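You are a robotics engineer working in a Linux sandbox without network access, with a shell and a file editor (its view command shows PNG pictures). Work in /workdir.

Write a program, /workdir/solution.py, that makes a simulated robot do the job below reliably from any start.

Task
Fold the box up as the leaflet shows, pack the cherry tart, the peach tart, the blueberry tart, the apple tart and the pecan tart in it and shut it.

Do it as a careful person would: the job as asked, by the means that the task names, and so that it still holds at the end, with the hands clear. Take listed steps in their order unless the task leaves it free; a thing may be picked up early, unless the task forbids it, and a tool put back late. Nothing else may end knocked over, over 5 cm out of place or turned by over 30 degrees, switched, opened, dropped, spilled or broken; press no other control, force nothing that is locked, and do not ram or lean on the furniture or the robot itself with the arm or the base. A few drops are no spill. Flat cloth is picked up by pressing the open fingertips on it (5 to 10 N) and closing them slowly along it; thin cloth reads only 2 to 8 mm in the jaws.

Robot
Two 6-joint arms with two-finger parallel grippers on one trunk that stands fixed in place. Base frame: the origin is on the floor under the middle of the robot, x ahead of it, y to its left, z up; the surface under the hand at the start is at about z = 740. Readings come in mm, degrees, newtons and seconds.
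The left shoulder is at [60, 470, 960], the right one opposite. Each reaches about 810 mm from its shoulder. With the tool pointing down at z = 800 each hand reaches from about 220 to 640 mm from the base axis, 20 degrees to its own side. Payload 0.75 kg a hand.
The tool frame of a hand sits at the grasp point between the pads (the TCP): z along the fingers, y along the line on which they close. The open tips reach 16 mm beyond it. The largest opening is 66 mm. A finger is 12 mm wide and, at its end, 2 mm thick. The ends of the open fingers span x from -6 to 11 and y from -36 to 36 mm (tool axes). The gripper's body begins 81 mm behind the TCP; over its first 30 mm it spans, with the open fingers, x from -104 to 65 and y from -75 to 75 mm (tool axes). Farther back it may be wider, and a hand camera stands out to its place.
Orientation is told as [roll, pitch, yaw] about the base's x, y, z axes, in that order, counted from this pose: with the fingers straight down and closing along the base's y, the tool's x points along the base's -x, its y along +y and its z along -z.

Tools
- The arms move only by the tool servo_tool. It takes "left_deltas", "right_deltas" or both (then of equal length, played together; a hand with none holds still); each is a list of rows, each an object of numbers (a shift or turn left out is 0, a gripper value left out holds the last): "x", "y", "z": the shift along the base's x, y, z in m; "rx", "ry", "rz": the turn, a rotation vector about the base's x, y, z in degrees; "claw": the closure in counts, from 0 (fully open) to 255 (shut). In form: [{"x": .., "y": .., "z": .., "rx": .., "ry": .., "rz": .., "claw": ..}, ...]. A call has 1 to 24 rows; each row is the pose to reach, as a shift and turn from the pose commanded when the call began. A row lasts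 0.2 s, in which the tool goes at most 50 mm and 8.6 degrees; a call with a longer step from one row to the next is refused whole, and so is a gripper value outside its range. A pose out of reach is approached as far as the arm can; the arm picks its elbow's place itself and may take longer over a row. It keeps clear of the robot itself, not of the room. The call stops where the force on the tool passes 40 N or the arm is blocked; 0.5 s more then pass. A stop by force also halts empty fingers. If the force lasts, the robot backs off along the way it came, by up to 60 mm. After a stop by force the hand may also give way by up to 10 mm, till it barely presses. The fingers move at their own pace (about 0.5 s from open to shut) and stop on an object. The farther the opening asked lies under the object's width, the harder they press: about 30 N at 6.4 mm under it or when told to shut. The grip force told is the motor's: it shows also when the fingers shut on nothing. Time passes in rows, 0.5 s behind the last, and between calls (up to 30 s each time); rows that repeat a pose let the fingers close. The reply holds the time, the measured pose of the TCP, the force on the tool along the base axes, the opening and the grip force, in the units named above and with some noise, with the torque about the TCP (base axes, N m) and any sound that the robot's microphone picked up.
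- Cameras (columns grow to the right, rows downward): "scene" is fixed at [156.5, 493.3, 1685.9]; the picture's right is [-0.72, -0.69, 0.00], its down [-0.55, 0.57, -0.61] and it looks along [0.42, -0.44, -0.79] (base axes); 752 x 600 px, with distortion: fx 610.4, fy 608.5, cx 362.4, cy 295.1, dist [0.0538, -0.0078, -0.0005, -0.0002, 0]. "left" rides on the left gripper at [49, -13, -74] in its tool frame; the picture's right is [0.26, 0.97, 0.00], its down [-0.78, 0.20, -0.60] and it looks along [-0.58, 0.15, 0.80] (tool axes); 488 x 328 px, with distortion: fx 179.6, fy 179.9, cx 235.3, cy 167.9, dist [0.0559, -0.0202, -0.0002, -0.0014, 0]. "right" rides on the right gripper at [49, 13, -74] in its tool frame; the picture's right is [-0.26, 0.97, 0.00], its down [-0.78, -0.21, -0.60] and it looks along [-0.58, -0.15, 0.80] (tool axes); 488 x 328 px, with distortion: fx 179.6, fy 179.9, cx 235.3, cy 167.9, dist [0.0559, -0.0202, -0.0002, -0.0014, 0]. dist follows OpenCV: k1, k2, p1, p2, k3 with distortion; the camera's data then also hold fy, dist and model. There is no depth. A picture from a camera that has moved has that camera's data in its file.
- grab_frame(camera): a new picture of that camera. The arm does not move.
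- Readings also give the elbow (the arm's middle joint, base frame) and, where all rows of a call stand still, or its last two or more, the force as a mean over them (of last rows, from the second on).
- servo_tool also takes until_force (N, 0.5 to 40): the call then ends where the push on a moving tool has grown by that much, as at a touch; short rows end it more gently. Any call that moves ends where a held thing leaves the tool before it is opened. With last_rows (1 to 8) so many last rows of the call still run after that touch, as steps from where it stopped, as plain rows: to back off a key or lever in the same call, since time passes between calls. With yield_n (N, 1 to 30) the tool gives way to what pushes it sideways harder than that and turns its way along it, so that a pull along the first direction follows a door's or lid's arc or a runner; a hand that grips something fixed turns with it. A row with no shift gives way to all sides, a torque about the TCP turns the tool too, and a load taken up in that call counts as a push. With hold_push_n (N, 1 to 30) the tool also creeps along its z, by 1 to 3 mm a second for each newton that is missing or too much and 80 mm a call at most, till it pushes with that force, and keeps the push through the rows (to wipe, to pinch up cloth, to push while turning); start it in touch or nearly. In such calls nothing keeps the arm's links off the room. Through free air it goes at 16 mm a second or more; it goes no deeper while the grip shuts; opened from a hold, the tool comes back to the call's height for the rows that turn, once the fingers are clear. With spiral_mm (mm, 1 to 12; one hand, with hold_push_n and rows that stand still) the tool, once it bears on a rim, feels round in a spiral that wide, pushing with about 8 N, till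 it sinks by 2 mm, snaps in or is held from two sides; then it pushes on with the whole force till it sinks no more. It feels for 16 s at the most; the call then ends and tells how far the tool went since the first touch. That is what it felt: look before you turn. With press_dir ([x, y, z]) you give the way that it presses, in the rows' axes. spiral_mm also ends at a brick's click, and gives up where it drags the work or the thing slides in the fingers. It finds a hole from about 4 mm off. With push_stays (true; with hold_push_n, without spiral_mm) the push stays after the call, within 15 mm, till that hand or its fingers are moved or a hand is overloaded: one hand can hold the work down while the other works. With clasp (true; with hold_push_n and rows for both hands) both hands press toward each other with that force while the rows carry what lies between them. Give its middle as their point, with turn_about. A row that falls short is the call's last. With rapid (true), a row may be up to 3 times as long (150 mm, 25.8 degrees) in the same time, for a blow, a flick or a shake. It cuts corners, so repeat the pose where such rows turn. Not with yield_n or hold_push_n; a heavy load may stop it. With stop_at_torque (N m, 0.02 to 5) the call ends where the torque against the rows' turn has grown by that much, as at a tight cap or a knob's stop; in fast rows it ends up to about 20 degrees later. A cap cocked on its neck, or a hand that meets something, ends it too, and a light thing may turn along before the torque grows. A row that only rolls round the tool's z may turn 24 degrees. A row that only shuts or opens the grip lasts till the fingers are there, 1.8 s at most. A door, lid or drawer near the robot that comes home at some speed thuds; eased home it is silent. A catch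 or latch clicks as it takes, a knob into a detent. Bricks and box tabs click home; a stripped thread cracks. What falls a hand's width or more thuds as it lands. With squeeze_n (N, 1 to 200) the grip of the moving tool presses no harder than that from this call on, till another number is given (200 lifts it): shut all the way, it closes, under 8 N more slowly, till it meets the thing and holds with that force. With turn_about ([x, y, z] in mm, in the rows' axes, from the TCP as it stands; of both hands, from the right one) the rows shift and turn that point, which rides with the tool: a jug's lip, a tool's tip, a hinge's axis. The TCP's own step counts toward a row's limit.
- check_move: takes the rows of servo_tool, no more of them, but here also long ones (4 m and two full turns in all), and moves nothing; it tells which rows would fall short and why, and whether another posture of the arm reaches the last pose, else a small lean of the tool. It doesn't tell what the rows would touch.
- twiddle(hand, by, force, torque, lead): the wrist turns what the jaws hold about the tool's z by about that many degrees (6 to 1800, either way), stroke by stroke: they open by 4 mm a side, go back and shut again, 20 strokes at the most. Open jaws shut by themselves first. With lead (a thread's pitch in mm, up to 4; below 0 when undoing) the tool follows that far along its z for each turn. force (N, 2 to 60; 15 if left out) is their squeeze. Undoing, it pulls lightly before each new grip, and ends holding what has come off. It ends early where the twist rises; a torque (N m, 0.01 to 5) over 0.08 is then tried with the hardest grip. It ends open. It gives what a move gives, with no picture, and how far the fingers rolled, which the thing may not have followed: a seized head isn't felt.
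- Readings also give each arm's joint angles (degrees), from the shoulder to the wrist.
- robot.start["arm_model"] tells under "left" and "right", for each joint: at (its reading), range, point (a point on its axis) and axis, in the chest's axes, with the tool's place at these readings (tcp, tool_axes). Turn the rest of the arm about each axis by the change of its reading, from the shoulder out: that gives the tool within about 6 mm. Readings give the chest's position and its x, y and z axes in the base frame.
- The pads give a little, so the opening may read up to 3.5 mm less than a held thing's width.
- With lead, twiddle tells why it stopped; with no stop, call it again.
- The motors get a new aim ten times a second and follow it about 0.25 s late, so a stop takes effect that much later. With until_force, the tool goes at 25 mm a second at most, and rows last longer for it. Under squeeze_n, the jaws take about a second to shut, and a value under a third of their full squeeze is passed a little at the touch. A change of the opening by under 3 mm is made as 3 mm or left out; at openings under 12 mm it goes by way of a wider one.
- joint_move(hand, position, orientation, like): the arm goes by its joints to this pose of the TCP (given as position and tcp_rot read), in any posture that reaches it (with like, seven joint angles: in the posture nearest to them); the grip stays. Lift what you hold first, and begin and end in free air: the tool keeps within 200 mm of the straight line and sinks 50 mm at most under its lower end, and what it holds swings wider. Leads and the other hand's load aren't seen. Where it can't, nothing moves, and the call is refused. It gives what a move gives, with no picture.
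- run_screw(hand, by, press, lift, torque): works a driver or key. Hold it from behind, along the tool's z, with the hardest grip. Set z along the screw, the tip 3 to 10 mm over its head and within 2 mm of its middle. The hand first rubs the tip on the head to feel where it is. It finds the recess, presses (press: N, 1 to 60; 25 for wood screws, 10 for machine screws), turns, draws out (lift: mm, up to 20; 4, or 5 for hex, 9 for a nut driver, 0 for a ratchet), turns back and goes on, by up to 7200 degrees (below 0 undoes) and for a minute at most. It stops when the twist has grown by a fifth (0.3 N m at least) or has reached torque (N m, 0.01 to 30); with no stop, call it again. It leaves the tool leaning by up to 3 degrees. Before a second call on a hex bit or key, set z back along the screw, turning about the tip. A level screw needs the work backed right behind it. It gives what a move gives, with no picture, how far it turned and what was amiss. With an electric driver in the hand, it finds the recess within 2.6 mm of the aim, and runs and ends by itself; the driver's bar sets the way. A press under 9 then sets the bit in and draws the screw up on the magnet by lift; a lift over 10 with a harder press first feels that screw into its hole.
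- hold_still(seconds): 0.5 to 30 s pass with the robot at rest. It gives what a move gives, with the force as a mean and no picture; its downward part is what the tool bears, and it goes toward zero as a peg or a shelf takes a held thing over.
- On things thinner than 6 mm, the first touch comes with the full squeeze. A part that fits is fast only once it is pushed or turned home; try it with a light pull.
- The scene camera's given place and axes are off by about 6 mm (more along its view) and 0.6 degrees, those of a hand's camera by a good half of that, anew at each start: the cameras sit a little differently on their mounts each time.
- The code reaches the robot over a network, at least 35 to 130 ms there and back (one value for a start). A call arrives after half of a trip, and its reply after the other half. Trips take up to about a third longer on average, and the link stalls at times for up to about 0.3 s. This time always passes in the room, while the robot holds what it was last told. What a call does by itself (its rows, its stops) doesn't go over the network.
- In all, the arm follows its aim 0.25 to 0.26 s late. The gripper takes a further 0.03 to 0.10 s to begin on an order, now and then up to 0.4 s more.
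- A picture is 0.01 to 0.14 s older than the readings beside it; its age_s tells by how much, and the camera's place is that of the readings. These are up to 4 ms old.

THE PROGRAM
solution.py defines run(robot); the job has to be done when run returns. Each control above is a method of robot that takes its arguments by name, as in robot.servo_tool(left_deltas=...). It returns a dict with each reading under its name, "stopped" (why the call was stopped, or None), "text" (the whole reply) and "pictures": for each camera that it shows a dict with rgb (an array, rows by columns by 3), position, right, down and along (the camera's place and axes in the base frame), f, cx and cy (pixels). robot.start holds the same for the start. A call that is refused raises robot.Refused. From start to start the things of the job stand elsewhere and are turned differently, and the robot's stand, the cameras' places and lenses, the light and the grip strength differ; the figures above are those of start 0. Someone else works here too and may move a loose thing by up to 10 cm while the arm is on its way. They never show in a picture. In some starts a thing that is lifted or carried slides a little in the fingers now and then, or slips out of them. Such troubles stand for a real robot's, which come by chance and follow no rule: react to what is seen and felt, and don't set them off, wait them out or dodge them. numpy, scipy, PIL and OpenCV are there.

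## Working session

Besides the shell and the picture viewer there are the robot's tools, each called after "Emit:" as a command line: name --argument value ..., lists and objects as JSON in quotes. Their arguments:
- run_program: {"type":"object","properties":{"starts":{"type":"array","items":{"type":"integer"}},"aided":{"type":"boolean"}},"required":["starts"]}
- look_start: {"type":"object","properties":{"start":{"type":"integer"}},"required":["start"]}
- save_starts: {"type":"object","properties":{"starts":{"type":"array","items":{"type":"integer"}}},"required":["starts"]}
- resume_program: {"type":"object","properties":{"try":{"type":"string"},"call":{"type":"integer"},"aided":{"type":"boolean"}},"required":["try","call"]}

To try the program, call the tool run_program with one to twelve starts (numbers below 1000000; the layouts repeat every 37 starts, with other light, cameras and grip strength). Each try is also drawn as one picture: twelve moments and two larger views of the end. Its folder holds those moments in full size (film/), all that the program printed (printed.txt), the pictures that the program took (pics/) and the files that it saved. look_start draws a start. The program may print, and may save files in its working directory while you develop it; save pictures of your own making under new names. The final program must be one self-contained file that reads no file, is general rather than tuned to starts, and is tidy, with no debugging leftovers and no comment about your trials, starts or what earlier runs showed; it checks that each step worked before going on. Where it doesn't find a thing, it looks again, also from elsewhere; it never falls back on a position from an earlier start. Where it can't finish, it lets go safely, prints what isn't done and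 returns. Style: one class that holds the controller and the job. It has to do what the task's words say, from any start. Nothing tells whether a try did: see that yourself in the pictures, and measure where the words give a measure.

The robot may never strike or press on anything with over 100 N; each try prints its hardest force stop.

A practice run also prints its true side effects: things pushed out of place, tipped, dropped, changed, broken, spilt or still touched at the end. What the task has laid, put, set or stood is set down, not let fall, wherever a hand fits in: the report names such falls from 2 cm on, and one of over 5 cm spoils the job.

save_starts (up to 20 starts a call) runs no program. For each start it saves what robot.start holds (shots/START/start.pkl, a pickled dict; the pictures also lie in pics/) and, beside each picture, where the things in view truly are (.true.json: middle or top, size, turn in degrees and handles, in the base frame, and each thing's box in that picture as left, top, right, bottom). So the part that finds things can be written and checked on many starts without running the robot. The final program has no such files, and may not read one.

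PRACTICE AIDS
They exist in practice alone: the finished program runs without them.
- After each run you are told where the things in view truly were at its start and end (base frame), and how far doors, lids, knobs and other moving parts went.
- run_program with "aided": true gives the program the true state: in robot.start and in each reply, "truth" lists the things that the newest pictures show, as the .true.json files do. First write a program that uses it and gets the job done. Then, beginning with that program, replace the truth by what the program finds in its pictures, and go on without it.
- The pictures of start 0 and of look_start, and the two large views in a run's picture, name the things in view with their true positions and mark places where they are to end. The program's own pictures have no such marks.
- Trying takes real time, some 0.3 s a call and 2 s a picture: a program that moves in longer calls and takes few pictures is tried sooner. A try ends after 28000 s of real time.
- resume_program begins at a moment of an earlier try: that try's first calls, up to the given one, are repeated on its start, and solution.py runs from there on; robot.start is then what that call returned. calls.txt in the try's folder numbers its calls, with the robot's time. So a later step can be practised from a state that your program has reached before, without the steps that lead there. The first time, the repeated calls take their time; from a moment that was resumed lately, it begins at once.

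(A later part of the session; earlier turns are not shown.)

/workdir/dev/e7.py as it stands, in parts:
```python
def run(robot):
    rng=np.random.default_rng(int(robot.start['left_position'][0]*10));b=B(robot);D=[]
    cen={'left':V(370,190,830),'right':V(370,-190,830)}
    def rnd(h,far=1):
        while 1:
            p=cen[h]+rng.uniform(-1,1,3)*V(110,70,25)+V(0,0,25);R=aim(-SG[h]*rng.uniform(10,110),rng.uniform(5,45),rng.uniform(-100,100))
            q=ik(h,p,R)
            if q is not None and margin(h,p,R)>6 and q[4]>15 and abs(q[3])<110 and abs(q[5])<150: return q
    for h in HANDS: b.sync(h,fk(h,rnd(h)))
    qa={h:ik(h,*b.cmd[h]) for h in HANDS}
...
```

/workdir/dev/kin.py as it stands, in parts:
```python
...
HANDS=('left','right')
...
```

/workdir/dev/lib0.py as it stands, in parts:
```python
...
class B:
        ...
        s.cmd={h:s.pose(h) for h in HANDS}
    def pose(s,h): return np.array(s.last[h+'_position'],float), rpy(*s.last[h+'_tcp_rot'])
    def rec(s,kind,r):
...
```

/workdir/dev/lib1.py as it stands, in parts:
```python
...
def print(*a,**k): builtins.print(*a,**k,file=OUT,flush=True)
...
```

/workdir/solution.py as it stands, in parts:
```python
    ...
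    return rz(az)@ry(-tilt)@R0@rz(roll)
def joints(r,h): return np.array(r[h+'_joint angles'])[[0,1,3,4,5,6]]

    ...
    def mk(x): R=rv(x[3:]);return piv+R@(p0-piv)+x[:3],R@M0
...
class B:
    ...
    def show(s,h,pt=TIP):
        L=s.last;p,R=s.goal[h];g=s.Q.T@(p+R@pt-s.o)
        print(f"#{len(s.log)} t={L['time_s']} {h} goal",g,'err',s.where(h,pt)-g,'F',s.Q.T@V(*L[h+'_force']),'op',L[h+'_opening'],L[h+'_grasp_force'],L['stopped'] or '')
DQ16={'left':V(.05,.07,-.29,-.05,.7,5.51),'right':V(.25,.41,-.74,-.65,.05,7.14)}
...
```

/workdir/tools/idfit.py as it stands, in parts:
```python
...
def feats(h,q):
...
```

Emit:
run_program --starts '[16]' --aided true

```text
start 16: the program ran to its end; ended at 149 s after 133 calls; force stops 0; side effects: tart box is still touched; picture: runs/018_start16/film.png
truly, at the start (base frame, mm): box middle [349.0, 18.0, 741.0], turned 176.0 degrees; cherry tart middle [596.0, -591.0, 760.0], turned 21.0 degrees; box inside top [349.0, 17.0, 743.0], turned 176.0 degrees; peach tart middle [568.0, -506.0, 760.0], turned 61.0 degrees; blueberry tart middle [531.0, -424.0, 760.0], turned 101.0 degrees; apple tart middle [508.0, 412.0, 760.0], turned 141.0 degrees; pecan tart middle [471.0, 499.0, 760.0], turned -179.0 degrees; box front wall middle [357.0, 139.0, 741.0], turned to -0.0 degrees (shut 90.0, open 0.0); box wall top middle [359.0, 166.0, 741.0], turned to -0.0 degrees (shut 90.0, open 0.0); box inner wall middle [361.0, 193.0, 741.0], turned to 0.0 degrees (shut 90.0, open 0.0); box right front ear middle [242.0, 149.0, 741.0], turned to -0.0 degrees (shut 90.0, open 0.0); box right side middle [233.0, 26.0, 741.0], turned to 0.0 degrees (shut 90.0, open 0.0); box left front ear middle [472.0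, 133.0, 741.0], turned to -0.0 degrees (shut 90.0, open 0.0); box left side middle [464.0, 10.0, 741.0], turned to 0.0 degrees (shut 90.0, open 0.0); box back wall middle [340.0, -102.0, 741.0], turned to -0.0 degrees (shut 90.0, open 0.0); box lid flap middle [325.0, -328.0, 741.0], turned to 0.0 degrees (shut 90.0, open 0.0)
truly, at the end (base frame, mm): box middle [349.0, 17.0, 741.0], turned 175.0 degrees; cherry tart middle [596.0, -591.0, 760.0], turned 21.0 degrees; box inside top [349.0, 15.0, 743.0], turned 175.0 degrees; peach tart middle [568.0, -506.0, 760.0], turned 61.0 degrees; blueberry tart middle [531.0, -424.0, 760.0], turned 101.0 degrees; apple tart middle [508.0, 412.0, 760.0], turned 141.0 degrees; pecan tart middle [471.0, 499.0, 760.0], turned -179.0 degrees; box left front ear middle [476.0, 128.0, 746.0], turned to 8.0 degrees (shut 90.0, open 0.0); box left side middle [464.0, 6.0, 742.0], turned to 0.0 degrees (shut 90.0, open 0.0); box front wall middle [361.0, 137.0, 742.0], turned to 0.0 degrees (shut 90.0, open 0.0); box back wall middle [338.0, -103.0, 741.0], turned to 0.0 degrees (shut 90.0, open 0.0); box wall top middle [363.0, 164.0, 742.0], turned to -0.0 degrees (shut 90.0, open 0.0); box inner wall middle [366.0, 191.0, 742.0], turned to -0.0 degrees (shut 90.0, open 0.0); box left back ear middle [453.0, -114.0, 742.0], turned to 0.0 degrees (shut 90.0, open 0.0); box right side middle [234.0, 28.0, 742.0], turned to 0.0 degrees (shut 90.0, open 0.0); box right back ear middle [223.0, -92.0, 742.0], turned to 0.0 degrees (shut 90.0, open 0.0)
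truly, parts that move: box front wall turns from 90 (shut) to 0 (open) degrees: -0 at the start, -0 to -0 on the way, 0 at the end; box wall top turns from 90 (shut) to 0 (open) degrees: -0 at the start, -0 to -0 on the way, -0 at the end; box inner wall turns from 90 (shut) to 0 (open) degrees: 0 at the start, 0 to 0 on the way, -0 at the end; box right front ear turns from 90 (shut) to 0 (open) degrees: -0 at the start, -0 to -0 on the way, 0 at the end; box right side turns from 90 (shut) to 0 (open) degrees: 0 at the start, 0 to 0 on the way, 0 at the end; box left front ear turns from 90 (shut) to 0 (open) degrees: -0 at the start, -0 to 34 on the way, 8 at the end; box left side turns from 90 (shut) to 0 (open) degrees: 0 at the start, 0 to 0.2 on the way, 0 at the end; box back wall turns from 90 (shut) to 0 (open) degrees: -0 at the start, -0 to -0 on the way, 0 at the end
```

```bash
cd /workdir; cat $(ls -d runs/*|tail -1)/out.txt
```

```text
36 4 1 (0.1 0.1) | in 0.4 z 1.1 card 1.6 F 10 set 0.5
36 2 1 (-1.2 0.2) | in -0.8 z 2.8 card 2.4 F 5 | in -0.1 z 6.5 card 6.7 F 6 | in 0.9 z 11.9 card 11.3 F 6 | in 1.2 z 15.6 card 14.8 F 7 set 0.1
20 4 1 (-0.4 -0.1) | in 0.2 z 0.7 card 1.0 F 11 set -0.0
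20 2 1 (-1.2 -0.9) | in -1.1 z 0.6 card 1.9 F 5 set 0.8 flattened -0.0
50 4 1 (-1.1 -0.7) | in -0.5 z 1.0 card 1.2 F 12 set 0.6
50 2 1 (-0.9 -0.1) | in -1.1 z 1.3 card 1.1 F 5 set 1.0 flattened 0.2
36 6 1 (-0.3 -1.0) | in -0.0 z 2.2 card 2.8 F 17 | in -0.2 z 6.6 card 7.4 F 18 | in 1.2 z 13.1 card 14.1 F 17 | in 2.8 z 18.9 card 19.5 F 19 set 3.6 flattened 3.1
28 3 0.5 (0.2 -1.3) | in 1.2 z 0.4 card 5.5 F 8 | in 11.5 z 5.3 card 21.6 F 3 | in 14.6 z 10.2 card 26.7 F 1 | in 16.0 z 13.2 card 29.7 F -0 set 12.8 flattened 7.7
28 3 4 (11.2 1.6) | in 14.4 z 4.7 card 23.0 F -2 | in 15.5 z 8.3 card 26.3 F -1 | in 16.5 z 13.0 card 29.0 F -2 | in 16.7 z 15.3 card 30.5 F 1 set 13.0 flattened 9.0
12 3 1 (1.5 -1.0) | in 2.2 z 1.7 card 11.9 F 6 | in 3.1 z 6.2 card 16.1 F 7 | in 5.4 z 12.0 card 22.3 F 7 | in 13.4 z 16.1 card 32.8 F 2 set 14.1 flattened 8.0
```

```bash
cd /workdir
cat > tools/idfit3.py <<'E'
exec(open('tools/idfit.py').read().split('for d in')[0])
DD=[pickle.load(open(d+'/id.pkl','rb')) for d in sorted(glob.glob('runs/016*'))]
for j in range(6):
    X=[];S=[];E=[];G=[]
    for n,D in enumerate(DD):
        for h in HANDS:
            for e in D:
                qa,dq,qm=e[h][:3]
                if abs(dq[j])<1.9: continue
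                X.append(feats(h,qm)[j]+[1]);S.append(np.sign(dq[j]));E.append(qm[j]-qa[j]);G.append(2*n+(h=='right'))
    X=np.array(X);S=np.array(S);E=np.array(E);g=np.zeros(len(E));G=np.array(G)
    for it in range(4):
        A=np.c_[X,-S,-S*abs(g)] if it and j in (1,2) else np.c_[X,-S];x=np.linalg.lstsq(A,E,rcond=None)[0];g=X[:,:-1]@x[:X.shape[1]-1]
    r=E-A@x;print(j,x,'rms %.3f'%np.std(r),'fric dev',np.array([-np.mean((r*S)[G==k]) for k in range(6)]).round(2),'mean',np.array([np.mean(r[G==k]) for k in range(6)]).round(2))
E
python3 tools/idfit3.py
```

```text
0 [0.008 0.182] rms 0.121 fric dev [ 0.02 -0.   -0.02  0.01  0.01 -0.02] mean [ 0.04 -0.04  0.01  0.02 -0.02 -0.01]
1 [4.13  1.717 0.534 0.149 0.579 0.508] rms 0.152 fric dev [ 0.07 -0.05  0.03  0.   -0.06  0.01] mean [ 0.04  0.01 -0.03 -0.01 -0.   -0.01]
2 [ 0.143  0.52   0.213  0.532 -0.719] rms 0.204 fric dev [-0.05 -0.07  0.07  0.08 -0.06  0.03] mean [-0.01  0.01  0.   -0.07  0.05  0.02]
3 [2.94  1.804 0.002 0.201] rms 0.267 fric dev [ 0.03  0.05 -0.03 -0.02 -0.06  0.04] mean [-0.08  0.05  0.05 -0.09  0.04  0.03]
4 [1.147 0.779 0.019 0.26 ] rms 0.216 fric dev [-0.01  0.03 -0.05  0.03 -0.02  0.01] mean [-0.03 -0.02  0.02  0.08 -0.07  0.02]
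5 [-1.353  0.013  0.251] rms 0.332 fric dev [-0.06  0.06  0.    0.1  -0.01 -0.09] mean [ 0.1  -0.06 -0.01  0.04 -0.04 -0.02]
```

```bash
mkdir -p /workdir/src; cd /workdir; cat > src/a_head.py <<'E'
"""Fold a mailer box, pack five tarts in it and shut it, with two soft arms.

Lengths are in mm, angles in degrees and forces in N.  The box frame has its origin on the
table under the middle of the box's floor, y toward the lid and z up.
"""
from types import SimpleNamespace

import cv2
import numpy as np
from scipy.spatial.transform import Rotation


def vec(*values):
    return np.array(values, float)


def unit(v):
    return np.asarray(v, float) / np.linalg.norm(v)


def sin(angle):
    return np.sin(np.radians(angle))


def cos(angle):
    return np.cos(np.radians(angle))


def heading(v):
    return np.degrees(np.arctan2(v[1], v[0]))


def wrap(angle):
    return (angle + 180) % 360 - 180


def turn(rotvec):
    return Rotation.from_rotvec(np.asarray(rotvec, float), degrees=True).as_matrix()


def rotvec(R):
    return Rotation.from_matrix(R).as_rotvec(degrees=True)


def about_y(a):
    return np.array([[cos(a), 0, sin(a)], [0, 1, 0], [-sin(a), 0, cos(a)]])


def about_z(a):
    return np.array([[cos(a), -sin(a), 0], [sin(a), cos(a), 0], [0, 0, 1]])


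def facing(azimuth, tilt, roll):
    """Tool axes for fingers that point toward an azimuth, tilted from straight down.

    With roll 0 the jaws close level and the camera is underneath; with roll 90 or -90 the
    finger on that side of the tool's y is the lower one."""
    return about_z(azimuth) @ about_y(-tilt) @ DOWN @ about_z(-roll)


X, Y, Z = np.eye(3)
DOWN = np.diag([-1.0, 1.0, -1.0])
TABLE = 740.0

# The arms: waist, shoulder, elbow, forearm roll, wrist pitch, wrist roll.
HANDS = ('left', 'right')
SIDE = {'left': 1.0, 'right': -1.0}
JOINT_MIN = vec(-175, -104, 2, -175, -105, -175)
JOINT_MAX = vec(175, 70, 178, 175, 126, 175)
STIFFNESS = vec(0.75, 4.6, 3.96, 1.36, 0.65, 0.18)  # N m per degree
UPPER_ARM, FOREARM, WRIST = vec(59.55, 0, 300), 300.0, 199.75
WIDE = 66.0
TIP = (3, 0, 16)  # a point of the fingers: tool x, finger (-1, 1, or 0 for between them), tool z
GRASP = (3, 0, 0)


def chain(hand, q):
    """The TCP's pose, and a point and the axis of each joint."""
    s = SIDE[hand]
    shoulder = vec(60, 470 * s, 960)
    waist = about_z(-s * q[0])
    upper = waist @ about_y(q[1])
    elbow = shoulder + upper @ UPPER_ARM
    fore = upper @ about_y(q[2])
    wrist = elbow + FOREARM * fore[:, 2]
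    rolled = fore @ about_z(-s * q[3])
    R = rolled @ about_y(q[4]) @ about_z(-s * q[5])
    points = np.array([shoulder, shoulder, elbow, wrist, wrist, wrist])
    axes = np.array([-s * Z, waist[:, 1], waist[:, 1], -s * fore[:, 2], rolled[:, 1], -s * R[:, 2]])
    return wrist + WRIST * R[:, 2], R, points, axes


def forward(hand, q):
    return chain(hand, q)[:2]


def inverse(hand, p, R, near=None):
    """Joint angles for a TCP pose, with the wrist as near as may be to a given posture."""
    s = SIDE[hand]
    w = p - WRIST * R[:, 2] - vec(60, 470 * s, 960)
    upper, kink = np.linalg.norm(UPPER_ARM), heading(UPPER_ARM[::-2])
    bend = np.degrees(np.arccos(np.clip((w @ w - upper ** 2 - FOREARM ** 2) / (2 * upper * FOREARM), -1, 1)))
    lean = heading((w[2], np.hypot(w[0], w[1]))) - heading((upper + FOREARM * cos(bend), FOREARM * sin(bend)))
    M = (about_z(heading(w)) @ about_y(lean + bend)).T @ R
    pitch = np.degrees(np.arccos(np.clip(M[2, 2], -1, 1)))
    postures = [vec(-s * heading(w), lean - kink, bend + kink, -s * heading(k * M[:2, 2]), k * pitch,
                    -s * heading((-k * M[2, 0], k * M[2, 1]))) for k in (1, -1)]
    if near is None:
        return postures[0]
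    return min((near + wrap(q - near) for q in postures), key=lambda q: np.abs(q - near).sum())


def slack(hand, q):
    """How far each joint sags under gravity, and how far its friction holds it back."""
    p, R, points, axes = chain(hand, q)

    def lever(joint, point):
        return np.cross(point - points[joint], -Z) @ axes[joint] / 1000

    bracket = points[3] - 100 * R[:, 0]
    load = 2.41 * lever(1, points[2]) + 1.18 * lever(1, points[3]) + 0.53 * lever(1, p)
    sag = vec(0, 0.15 + load, 0.3, 2.9 * lever(3, p) + 1.8 * lever(3, bracket),
              1.15 * lever(4, p) + 0.78 * lever(4, bracket), 0)
    return sag, vec(0.18, 0.58 + 0.5 * abs(load), 0.45, 0.2, 0.25, 0.25)


# The blank: each panel's parent, the outward normal and the place of its crease, and its outline.
CARD = 3.0


def mirrored(half):
    return half + [(-x, y) for x, y in half[::-1]]


PANELS = {
    'floor': (None, None, 0, mirrored([(91.5, -96.5), (91.5, 96.5)])),
    'front': ('floor', -Y, 96.5, mirrored([(92.9, -145.5), (92.9, -96.5)])),
    'top': ('front', -Y, 144.3, mirrored([(89.2, -151.3), (89.2, -144.3)])),
    'inner': ('top', -Y, 151.3, mirrored([(33.7, -196.8), (34.5, -199.8), (67, -199.8), (67.8, -196.8),
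                                          (86, -196.8), (89.2, -151.3)])),
    'back': ('floor', Y, 96.5, mirrored([(92, 96.5), (92, 146)])),
    'lid': ('back', Y, 145, mirrored([(88, 145), (88, 328)])),
    'flap': ('lid', Y, 328, mirrored([(82.6, 328), (70.8, 368.5)])),
}
for sign in (-1, 1):
    for kind, parent, normal, crease, outline in (
            ('side', 'floor', sign * X, 91.5, [(91.5, -94.2), (139.8, -94.2), (139.8, 94.2), (91.5, 94.2)]),
            ('front ear', ('side', sign), -Y, 93.5,
             [(95.3, -152.2), (128.4, -152.2), (138, -133.2), (138, -93.5), (95.3, -93.5)]),
            ('back ear', ('side', sign), Y, 93.5,
             [(95, 93.5), (138, 93.5), (138, 129.9), (128.2, 149.6), (95, 149.6)]),
            ('wing', 'lid', sign * X, 86.5, [(86.5, 152), (99, 157.5), (110, 168), (120, 181), (127.5, 196),
                                             (127.5, 306.5), (86.5, 320.7)])):
        PANELS[kind, sign] = (parent, normal, crease, [(sign * x, y) for x, y in outline[::sign]])


def folded(panel, angles):
    """Rotation and shift that take a panel from its place in the flat blank to its folded place."""
    parent, normal, crease, _ = PANELS[panel]
    if parent is None:
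        return np.eye(3), np.zeros(3)
    R, shift = folded(parent, angles)
    fold, pivot = turn(np.cross(normal, Z) * angles.get(panel, 0)), normal * crease + Z * CARD / 2
    return R @ fold, shift + R @ (pivot - fold @ pivot)


def on_panel(panel, angles, x, y, z=CARD / 2):
    R, shift = folded(panel, angles)
    return R @ vec(x, y, z) + shift


class Trouble(Exception):
    """A step did not go as it should."""


E
cat > src/b_motion.py <<'E'
class BoxJob:
    """The controller and the job."""

    def __init__(self, robot):
        self.robot = robot
        self.state = robot.start
        self.origin, self.axes = vec(0, 0, TABLE), np.eye(3)
        self.angles = {panel: 0.0 for panel in PANELS}
        self.arms = {hand: SimpleNamespace(bias=np.zeros(6), opening=WIDE) for hand in HANDS}
        for hand in HANDS:
            self.take_over(hand)

    # ---- Where the arms are ----

    def joints(self, hand):
        """The joint angles as read, refined by the finer reading of the tool's pose."""
        near = np.delete(vec(*self.state[hand + '_joint angles']), 2)
        R = Rotation.from_euler('xyz', self.state[hand + '_tcp_rot'], degrees=True).as_matrix() @ DOWN
        return inverse(hand, vec(*self.state[hand + '_position']), R, near)

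    def pose(self, hand):
        """The TCP's true pose in the base frame."""
        return forward(hand, self.joints(hand) + self.arms[hand].bias)

    def tool_point(self, tip, opening):
        return vec(tip[0], tip[1] * opening / 2, tip[2])

    def place(self, hand, tip=TIP):
        """Where a point of the fingers is, in the box frame."""
        p, R = self.pose(hand)
        return self.to_box(p + R @ self.tool_point(tip, self.state[hand + '_opening']))

    def aimed(self, hand, tip=TIP):
        """Where a point of the fingers was last sent, in the box frame."""
        arm = self.arms[hand]
        return self.to_box(arm.goal[0] + arm.goal[1] @ self.tool_point(tip, arm.opening))

    def to_box(self, point):
        return (point - self.origin) @ self.axes

    def to_base(self, point):
        return self.origin + np.asarray(point, float) @ self.axes.T

    def set_frame(self, x, y, yaw):
        self.origin, self.axes = vec(x, y, TABLE), about_z(yaw)

    # ---- Moving ----

    def take_over(self, hand):
        """Start afresh from where the arm stands, as the robot does after a stop."""
        arm = self.arms[hand]
        arm.q = self.joints(hand)
        arm.command = forward(hand, arm.q - slack(hand, arm.q)[0])
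        arm.goal = self.pose(hand)
        arm.way, arm.trim, arm.force = np.zeros(6), np.zeros(6), np.zeros(3)
        arm.adrift = True

    def command(self, hand, row):
        """The pose to ask for so that the soft arm reaches a row's pose and pushes with its force."""
        arm = self.arms[hand]
        q = inverse(hand, row.p, row.R, arm.q + arm.bias) - arm.bias
        arm.way = np.clip(arm.way + (q - arm.q) / 0.12, -1, 1)
        arm.q, arm.goal, arm.opening, arm.force = q, (row.p, row.R), row.opening, row.force
        sag, friction = slack(hand, q)
        p, R, points, axes = chain(hand, q)
        torque = np.sum(np.cross(p + R @ row.tip - points, row.force) * axes, axis=1) / 1000
        asked = q - sag + friction * arm.way + arm.trim + torque / STIFFNESS
        if np.any(asked < JOINT_MIN) or np.any(asked > JOINT_MAX):
            raise Trouble(f'the {hand} hand cannot reach its place')
        return asked

    def rows(self, hand, points, R=None, tip=TIP, opening=None, force=None, step=35.0, least=1):
        """Rows that lead a point of the fingers through places in the box frame.

        R and opening are one value, reached at the first place, or one for each place.  The
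        force grows to its new value over the whole way."""
        arm = self.arms[hand]
        points = np.atleast_2d(np.asarray(points, float))
        last = (self.aimed(hand, tip), self.axes.T @ arm.goal[1], arm.opening)
        turns = np.broadcast_to(last[1] if R is None else R, (len(points), 3, 3))
        openings = np.broadcast_to(last[2] if opening is None else opening, len(points))
        path = []
        for target in zip(points, turns, openings):
            shift, swing, gape = target[0] - last[0], rotvec(target[1] @ last[1].T), target[2] - last[2]
            count = int(np.ceil(max(np.linalg.norm(shift) / step, np.linalg.norm(swing) / min(7, step),
                                    abs(gape) / (8 if tip[1] else 22), 1)))
            path += [(last[0] + shift * t, turn(swing * t) @ last[1], last[2] + gape * t)
                     for t in np.arange(1, count + 1) / count]
            last = target
        path += [last] * (least - len(path))
        change = 0 if force is None else self.axes @ vec(*force) - arm.force
        rows = []
        for i, (point, axes, gape) in enumerate(path):
            axes, local = self.axes @ axes, self.tool_point(tip, gape)
            rows.append(SimpleNamespace(p=self.to_base(point) - axes @ local, R=axes, opening=float(gape),
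                                        tip=local, force=arm.force + change * (i + 1) / len(path)))
        return rows

    def play(self, rows, **options):
        """Play rows for one hand or both.  Tells whether they ran to their end."""
        kept = {hand: dict(vars(self.arms[hand])) for hand in rows}
        last = {hand: inverse(hand, *self.arms[hand].command, self.arms[hand].q) for hand in rows}
        steps = []
        try:
            for i in range(max(map(len, rows.values()))):
                asked = {hand: self.command(hand, own[min(i, len(own) - 1)]) for hand, own in rows.items()}
                parts = 1
                for hand in rows:
                    (p0, R0), (p1, R1) = forward(hand, last[hand]), forward(hand, asked[hand])
                    parts = max(parts, np.linalg.norm(p1 - p0) / 47, np.linalg.norm(rotvec(R1 @ R0.T)) / 8.1)
                for t in np.arange(1, np.ceil(parts) + 1) / np.ceil(parts):
                    steps.append({hand: (*forward(hand, last[hand] + t * (asked[hand] - last[hand])),
                                         self.arms[hand].opening) for hand in rows})
                last = asked
        except Trouble:
            for hand in rows:
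                vars(self.arms[hand]).update(kept[hand])
            raise
        size = int(np.ceil(len(steps) / np.ceil(len(steps) / 24)))
        return all(self.send(steps[i:i + size], options) for i in range(0, len(steps), size))

    def send(self, steps, options):
        deltas = {}
        for hand in steps[0]:
            p0, R0 = self.arms[hand].command
            deltas[hand + '_deltas'] = [
                dict(zip(('x', 'y', 'z', 'rx', 'ry', 'rz', 'claw'),
                         map(float, (*(p - p0) / 1000, *rotvec(R @ R0.T), np.clip(255 * (1 - gape / WIDE), 0, 255)))))
                for p, R, gape in (step[hand] for step in steps)]
        self.state = self.robot.servo_tool(**deltas, **options)
        for hand in steps[0]:
            self.arms[hand].command = steps[-1][hand][:2]
        short = [hand for hand in steps[0] if hand + ' hand out of reach' in self.state['text']]
        for hand in HANDS if self.state['stopped'] else short:
            self.take_over(hand)
        return not (self.state['stopped'] or short)

    def move(self, hand, points, R=None, tip=TIP, opening=None, force=None, step=35.0, least=1, **options):
        if not self.play({hand: self.rows(hand, points, R, tip, opening, force, step, least)}, **options):
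            raise Trouble(f'the {hand} hand was stopped')

    def settle(self, hand):
        """In free air, take what the arm is off by into its later commands."""
        arm = self.arms[hand]
        arm.trim = np.clip(arm.trim + arm.q - self.joints(hand), -1.5, 1.5)

    def swing(self, hand, point, R, tip=TIP, opening=None):
        """Go through free air to a pose in the box frame by the joints, which suits large turns."""
        arm = self.arms[hand]
        end = self.rows(hand, point, R, tip, opening, (0, 0, 0))[-1]
        start, goal = arm.q + arm.bias, inverse(hand, end.p, end.R)
        if arm.adrift:
            self.anchor(hand)
        arm.trim = np.zeros(6)
        count = int(np.ceil(max(np.max(np.abs(goal - start) / vec(4, 4, 4, 7, 7, 7)), 3)))
        rows = []
        for t in np.arange(1, count + 1) / count:
            p, axes = forward(hand, start + t * (goal - start))
            rows.append(SimpleNamespace(**{**vars(end), 'p': p, 'R': axes}))
        if not self.play({hand: rows}):
            raise Trouble(f'the {hand} hand was stopped')

    def anchor(self, hand):
        """Make the commanded pose known exactly again."""
        arm = self.arms[hand]
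        p, R = forward(hand, arm.q - slack(hand, arm.q)[0])
        self.state = self.robot.joint_move(
            hand=hand, position=p.tolist(), like=np.insert(arm.q, 2, 0).tolist(),
            orientation=Rotation.from_matrix(R @ DOWN).as_euler('xyz', degrees=True).tolist())
        arm.command, arm.way, arm.adrift = (p, R), np.zeros(6), False

    def travel(self, hand, point, R, tip=TIP, opening=None, height=90.0, step=35.0):
        """Rise, cross over at a safe height and come down to a place."""
        here = self.aimed(hand)
        if here[2] < height - 1:
            self.move(hand, vec(*here[:2], height), force=(0, 0, 0))
        self.swing(hand, vec(*point[:2], max(height, point[2])), R, tip, opening)
        if point[2] < height:
            self.move(hand, point, tip=tip, step=step)

    def press(self, hand, x, y, R, height=90.0, force=16.0):
        """Hold the card down with the shut fingers."""
        self.let_up(hand)
        self.travel(hand, (x, y, 14), R, opening=0, height=height)
        self.move(hand, (x, y, CARD + 1), step=4)
        self.move(hand, (x, y, CARD + 1), force=(0, 0, -force), least=4)

    def let_up(self, hand):
        """Take the push off a hand and lift it clear of the card."""
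        if np.any(self.arms[hand].force):
            here = self.place(hand)
            self.move(hand, here + Z, force=(0, 0, 0), least=3)
            self.move(hand, here + 14 * Z, step=7)

E
cat > src/z_dev.py <<'E'

import builtins,pickle,traceback
np.set_printoptions(precision=1,suppress=True,linewidth=200)
OUT=open('out.txt','w')
def print(*a,**k): builtins.print(*a,**k,file=OUT,flush=True)
NAMES={'front':'front wall','top':'wall top','inner':'inner wall','back':'back wall','lid':'lid','flap':'lid flap'}
for s_,n_ in ((-1,'left'),(1,'right')):
    for k_,m_ in (('side','side'),('front ear','front ear'),('back ear','back ear'),('wing','lid wing')): NAMES[k_,s_]=n_+' '+m_
SHORT={k:(k if isinstance(k,str) else {'side':'S','front ear':'FE','back ear':'BE','wing':'W'}[k[0]]+'-+'[k[1]>0]) for k in NAMES}
class Logged:
    def __init__(s,r): s.r=r;s.start=r.start;s.Refused=r.Refused;s.log=[];s.job=None
    def __getattr__(s,name):
        f=getattr(s.r,name)
        def call(**k):
            r=f(**k);j=s.job
            s.log.append(dict(kind='pic' if name=='grab_frame' else name,r={a:v for a,v in (j.state if name=='grab_frame' else r).items() if a not in('pictures','truth')},pics=r.get('pictures',{}),truth=r.get('truth'),
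                arms={h:dict(vars(a)) for h,a in j.arms.items()},frame=(j.origin,j.axes),angles=dict(j.angles)))
            if name!='check_move':
                for l in r.get('text','').split('\n'):
                    if 'sound' in l or 'click' in l or 'out of reach' in l or 'thud' in l: print(f'   !{len(s.log)}',l[:160])
                if r.get('stopped'): print(f'   !{len(s.log)}',r['stopped'][:100])
            return r
        return call
DQ16={'left':vec(.05,.07,-.29,-.05,.7,5.51),'right':vec(.25,.41,-.74,-.65,.05,7.14)}
def true_frame(truth):
    T={t['name'][4:]:t for t in truth or []};A=[];B=[]
    if '' in T: A.append((0,0));B.append(T['']['centre'][:2])
    for n,p in {'left side':(-91.5,0),'right side':(91.5,0),'front wall':(0,-96.5),'back wall':(0,96.5)}.items():
        if n in T: A.append(p);B.append(T[n]['pivot'][:2])
    if len(A)<2: return (*B[0],T['']['yaw']) if '' in T else None
    A=np.array(A,float);B=np.array(B);a=A-A.mean(0);c=B-B.mean(0)
    yaw=heading(((a*c).sum(),(a[:,0]*c[:,1]-a[:,1]*c[:,0]).sum()));return (*(B.mean(0)-about_z(yaw)[:2,:2]@A.mean(0)),yaw)
def true_angles(truth):
    T={t['name'][4:]:t for t in truth or []};return {k:T[n]['now'] for k,n in NAMES.items() if n in T}
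class Dev(BoxJob):
    def peek(s,cam='scene',tag='',use=True):
        r=s.robot.grab_frame(camera=cam);f=true_frame(r.get('truth'));A=true_angles(r.get('truth'));o=''
        if f: o='(%.1f %.1f %.1f)'%(*s.to_box(vec(f[0],f[1],0))[:2],wrap(f[2]-heading(s.axes[:,0])))
        if f and use: s.set_frame(*f)
        if use: s.angles.update(A)
        tl=[t['tilt'] for t in r.get('truth') or [] if t['name']=='box' and t['tilt']]
        print(f'[{len(s.robot.log)} {cam[0]} {tag}]',o,*(['tilt',*tl] if tl else []),' '.join(f'{SHORT[k]}={a:.0f}' for k,a in A.items() if abs(a)>.7));return r
    def show(s,h,tip=TIP,tag=''):
        print(f'#{len(s.robot.log)} {h[0]} {tag} goal',s.aimed(h,tip),'err',s.place(h,tip)-s.aimed(h,tip),'F',vec(*s.state[h+'_force'])@s.axes,'op',s.state[h+'_opening'],s.state[h+'_grasp_force'])
def dev(cls):
    def run(robot):
        r=Logged(robot);j=cls(r);r.job=j
        try: j.go()
        except Exception: print(traceback.format_exc()[-900:])
        print('time',j.state['time_s'],'calls',len(r.log));pickle.dump(r.log,open('log.pkl','wb'))
    return run
E
cat > dev/f1.py <<'E'
class E(Dev):
    def slip_under(s,hand,edge,length,roll,panel,az=90,rise=23,tilt=35):
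        inward=about_z(az)@X;R=facing(az,tilt,roll);tip=(3,np.sign(roll),16);low=2*sin(tilt)
        E=vec(*edge,low)
        for attempt in range(3):
            s.travel(hand,E-4*inward+8*Z,R,tip,WIDE,height=20 if attempt else 90);s.settle(hand)
            s.move(hand,E-4*inward-1.5*Z,tip=tip,step=3);z=s.place(hand,tip)[2]-low;G=E+z*Z
            s.move(hand,G-.5*Z,tip=tip,force=4*inward,step=1);s.show(hand,tip,'push z%.1f'%z)
            s.move(hand,[G+Z]+[G+length*(sin(a)*Z+(1-cos(a))*inward) for a in np.linspace(rise/6,rise,6)],tip=tip,step=1.1);s.show(hand,tip,'lift');s.peek(hand)
            s.move(hand,s.aimed(hand,tip)-12*inward,tip=tip,force=(0,0,0),step=5);s.peek(hand,'set')
            s.move(hand,E-6*inward+6*Z,tip=tip,step=8);s.move(hand,G-6*inward-.5*Z,tip=tip,step=3)
            s.move(hand,G+7*inward,tip=tip,force=2*inward,step=2.5);s.show(hand,tip,'in')
            if (s.place(hand,tip)-E)@inward>4: break
            s.move(hand,E-8*inward+3*Z,tip=tip,force=(0,0,0))
        s.move(hand,G+12*inward+Z,tip=tip,force=(0,0,0),least=2)
        return tip
    def fold_side(s,k):
        F,B=s.front,s.back;side=('side',k);ear=('front ear',k)
        s.press(B,20*k,0,facing(-90-15,32,0),height=60);s.peek(B)
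        tip=s.slip_under(F,(113*k,-152.2),58.7,90*k,ear)
        R=facing(90,45,90*k)
        def grip(a): return on_panel(ear,{side:a,ear:45},116*k,-131),folded(side,{side:a})[0]@R
        s.move(F,*grip(0),GRASP,opening=50,step=6);s.move(F,*grip(0),GRASP,opening=0,least=4);s.show(F,GRASP,'pinch')
        P,Q=zip(*[grip(a) for a in range(5,41,5)]);s.move(F,P,np.array(Q),GRASP,step=5);s.show(F,GRASP,'rolled');s.peek(F)
        s.move(F,P[-1],tip=GRASP,opening=40,least=3)
        tip=(8 if False else 3-5,k,16)
        s.move(F,(122*k,-122,5),facing(90,40,90*k),tip,step=8);s.peek(F,'released')
        def arc(a,r,y): return on_panel(side,{side:a},k*(91.5+r),y,0)
        s.move(F,[(122*k,-84,4)]+[arc(a,33,-84+a*.1) for a in range(20,101,10)],tip=tip,step=7);s.show(F,tip);s.peek(F)
        s.move(F,arc(100,35,-72),tip=tip,opening=0)
        s.move(F,[arc(a,36,-70) for a in range(110,171,10)],tip=tip,step=7);s.show(F,tip);s.peek(B)
        s.move(F,(55*k,-70,5),tip=tip,step=2,least=3);s.show(F,tip);s.peek(B)
        s.move(F,[arc(a,42,-70) for a in range(160,69,-15)]+[(125*k,-100,70)],tip=tip,step=12);s.peek(B,'released')
    def go(s):
        for h in HANDS: s.arms[h].bias=DQ16[h];s.take_over(h)
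        s.front,s.back='left','right';s.set_frame(349.5,18.5,176.2)
        s.travel('left',(0,-250,150),facing(90,35,-90));s.travel('right',(0,120,150),facing(-105,32,0))
        s.press('right',0,30,facing(-105,32,0));s.move('right',(-55,30,4),step=8);s.let_up('right');s.peek('right');s.peek('left')
        for k in (-1,1): s.fold_side(k)
        s.peek('scene')
run=dev(E)
E
cat > tools/dry.py <<'E'
"dry run of solution.py on an ideal robot: reach, row limits, clearances"
import sys,pickle,os,numpy as np
src=open('/workdir/solution.py').read();st=int(sys.argv[1]) if len(sys.argv)>1 else 16
start=pickle.load(open(f'/workdir/shots/{st}/start.pkl','rb'))
os.makedirs('/tmp/dry',exist_ok=True);os.chdir('/tmp/dry');G={};exec(compile(src,'solution.py','exec'),G);globals().update({k:v for k,v in G.items() if k not in('print','run')})
from scipy.spatial import cKDTree
def boxpts(lo,hi,d=12):
    ax=[np.linspace(a,b,max(2,int((b-a)/d)+2)) for a,b in zip(lo,hi)];P=np.stack(np.meshgrid(*ax),-1).reshape(-1,3)
    return P[((P==lo)|(P==hi)).any(1)]
def handpts(h,op):
    P=[boxpts((-32,-75,-115),(32,75,-78)),boxpts((-25,-25,-200),(25,25,-115)),boxpts((-112,-25,-125),(-60,25,-80)),boxpts((-60,-15,-140),(-25,15,-110)),boxpts((38,-12-13*SIDE[h],-95),(65,12-13*SIDE[h],-72))]
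    for s in (-1,1):
        for t in np.linspace(0,1,14):
            for x in (-2-16*t,3,8+20*t):
                for y in (0,2+26*t): P.append([[x,s*(op/2+y),16-75*t]])
    return np.vstack(P)
class Mock:
    Refused=RuntimeError
    def __init__(s):
        s.start=start;s.q={h:np.delete(vec(*start[h+'_joint angles']),2) for h in HANDS};s.c={h:forward(h,s.q[h]-slack(h,s.q[h])[0]) for h in HANDS};s.op={h:66 for h in HANDS};s.t=0;s.n=0
    def rep(s):
        r=dict(stopped=None,text='',time_s=round(s.t,1),pictures={},truth=[])
        for h in HANDS:
            q=s.q[h];p,R=forward(h,q)
            r.update({h+'_joint angles':list(np.insert(q,2,0)),h+'_position':list(p),h+'_tcp_rot':list(Rotation.from_matrix(R@DOWN).as_euler('xyz',degrees=True)),h+'_force':[0,0,0],h+'_opening':s.op[h],h+'_grasp_force':0})
        return r
    def chk(s):
        W={};m=lambda k,v:s.worst.__setitem__(k,min(s.worst.get(k,999),round(v)))
        for h in HANDS:
            qa=inverse(h,*s.c[h],s.q[h]);sag,f=slack(h,qa);q=np.clip(s.q[h],qa+sag-f,qa+sag+f);s.q[h]=q
            p,R,P,_=chain(h,q);R=R@about_z(-SIDE[h]*6);loc=handpts(h,s.op[h]);w=loc@R.T+p;W[h]=np.vstack([w,np.linspace(P[2],P[3],20)])
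            m('z'+h[0],w[loc[:,2]<-50,2].min()-740);m('m'+h[0],min((qa-JOINT_MIN).min(),(JOINT_MAX-qa).min()));m('w'+h[0],abs(qa[4]));m('beam'+h[0],np.maximum(w[:,0]-165,w[:,2]-875).min())
        m('gap',cKDTree(W['left']).query(W['right'])[0].min())
    def done(s):
        lim=dict(z=5,m=2,w=6,b=5,g=25);w={k:v for k,v in s.worst.items() if v<lim[k[0]]}
        if w and w!=getattr(s,'pw',0): print(s.n,w,end='; ')
        s.pw=w;return s.rep()
    def joint_move(s,hand,position,orientation,like=None):
        s.n+=1;s.worst={};s.c[hand]=(vec(*position),Rotation.from_euler('xyz',orientation,degrees=True).as_matrix()@DOWN);s.q[hand]=np.delete(vec(*like),2);s.chk();s.t+=1;return s.done()
    def servo_tool(s,left_deltas=None,right_deltas=None,**kw):
        s.n+=1;s.worst={};c0=dict(s.c);D={h:d for h,d in (('left',left_deltas),('right',right_deltas)) if d}
        for i in range(len(list(D.values())[0])):
            for h,d in D.items():
                g=lambda *k:vec(*[d[i].get(x,0) for x in k]);new=(c0[h][0]+1000*g('x','y','z'),turn(g('rx','ry','rz'))@c0[h][1])
                if np.linalg.norm(new[0]-s.c[h][0])>50 or np.linalg.norm(rotvec(new[1]@s.c[h][1].T))>8.6: print(s.n,'ROW TOO LONG',h,i)
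                s.c[h]=new
                if 'claw' in d[i]: s.op[h]=66*(1-d[i]['claw']/255)
            s.chk();s.t+=.2
        s.t+=.6;return s.done()
    def hold_still(s,seconds): s.n+=1;s.t+=seconds;return s.rep()
    def grab_frame(s,camera): s.n+=1;return dict(pictures={},truth=[],text='')
m=Mock();G['run'](m);print('calls',m.n,'time',round(m.t))
if os.path.exists('out.txt'):
    t=open('out.txt').read()
    if 'Traceback' in t or 'Error' in t or 'Trouble' in t: print(t[-700:])
E
cat > tools/mk.sh <<'E'
#!/bin/bash
# mk.sh dev/x.py : build an experiment
cd /workdir; cat src/[a-y]_*.py src/z_dev.py "$@" > solution.py
E
chmod +x tools/mk.sh
tools/mk.sh dev/f1.py; python3 tools/dry.py 16; python3 - <<'E'
exec(open('/workdir/src/a_head.py').read())
print(facing(90,35,90).round(2),facing(90,35,0).round(2))
E
```

```text
36 {'zl': -7}; 75 {'zl': -8}; 80 {'beaml': 2}; 87 {'beaml': 4}; calls 89 time 119
[[ 1.   -0.    0.  ]
 [-0.   -0.82  0.57]
 [-0.   -0.57 -0.82]] [[-0.   -1.    0.  ]
 [-0.82  0.    0.57]
 [-0.57  0.   -0.82]]
```

```bash
cd /workdir && ls && wc -l src/*.py dev/*.py tools/*
```

```text
dev
pics
runs
shots
solution.py
src
start0
tools
v
  175 src/a_head.py
  194 src/b_motion.py
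   51 src/z_dev.py
   20 dev/e1.py
   14 dev/e2.py
   30 dev/e3.py
   34 dev/e4.py
   26 dev/e5.py
   39 dev/e6.py
   38 dev/e7.py
   28 dev/e8.py
   41 dev/f1.py
   48 dev/kin.py
   47 dev/lib0.py
  110 dev/lib1.py
   55 dev/vis.py
   19 tools/cam.py
   55 tools/dry.py
   30 tools/idfit.py
   10 tools/idfit2.py
   14 tools/idfit3.py
    8 tools/lg.py
    3 tools/mk.sh
    9 tools/mont.py
   16 tools/pv.py
    9 tools/top.py
    5 tools/tx.py
 1128 total
```

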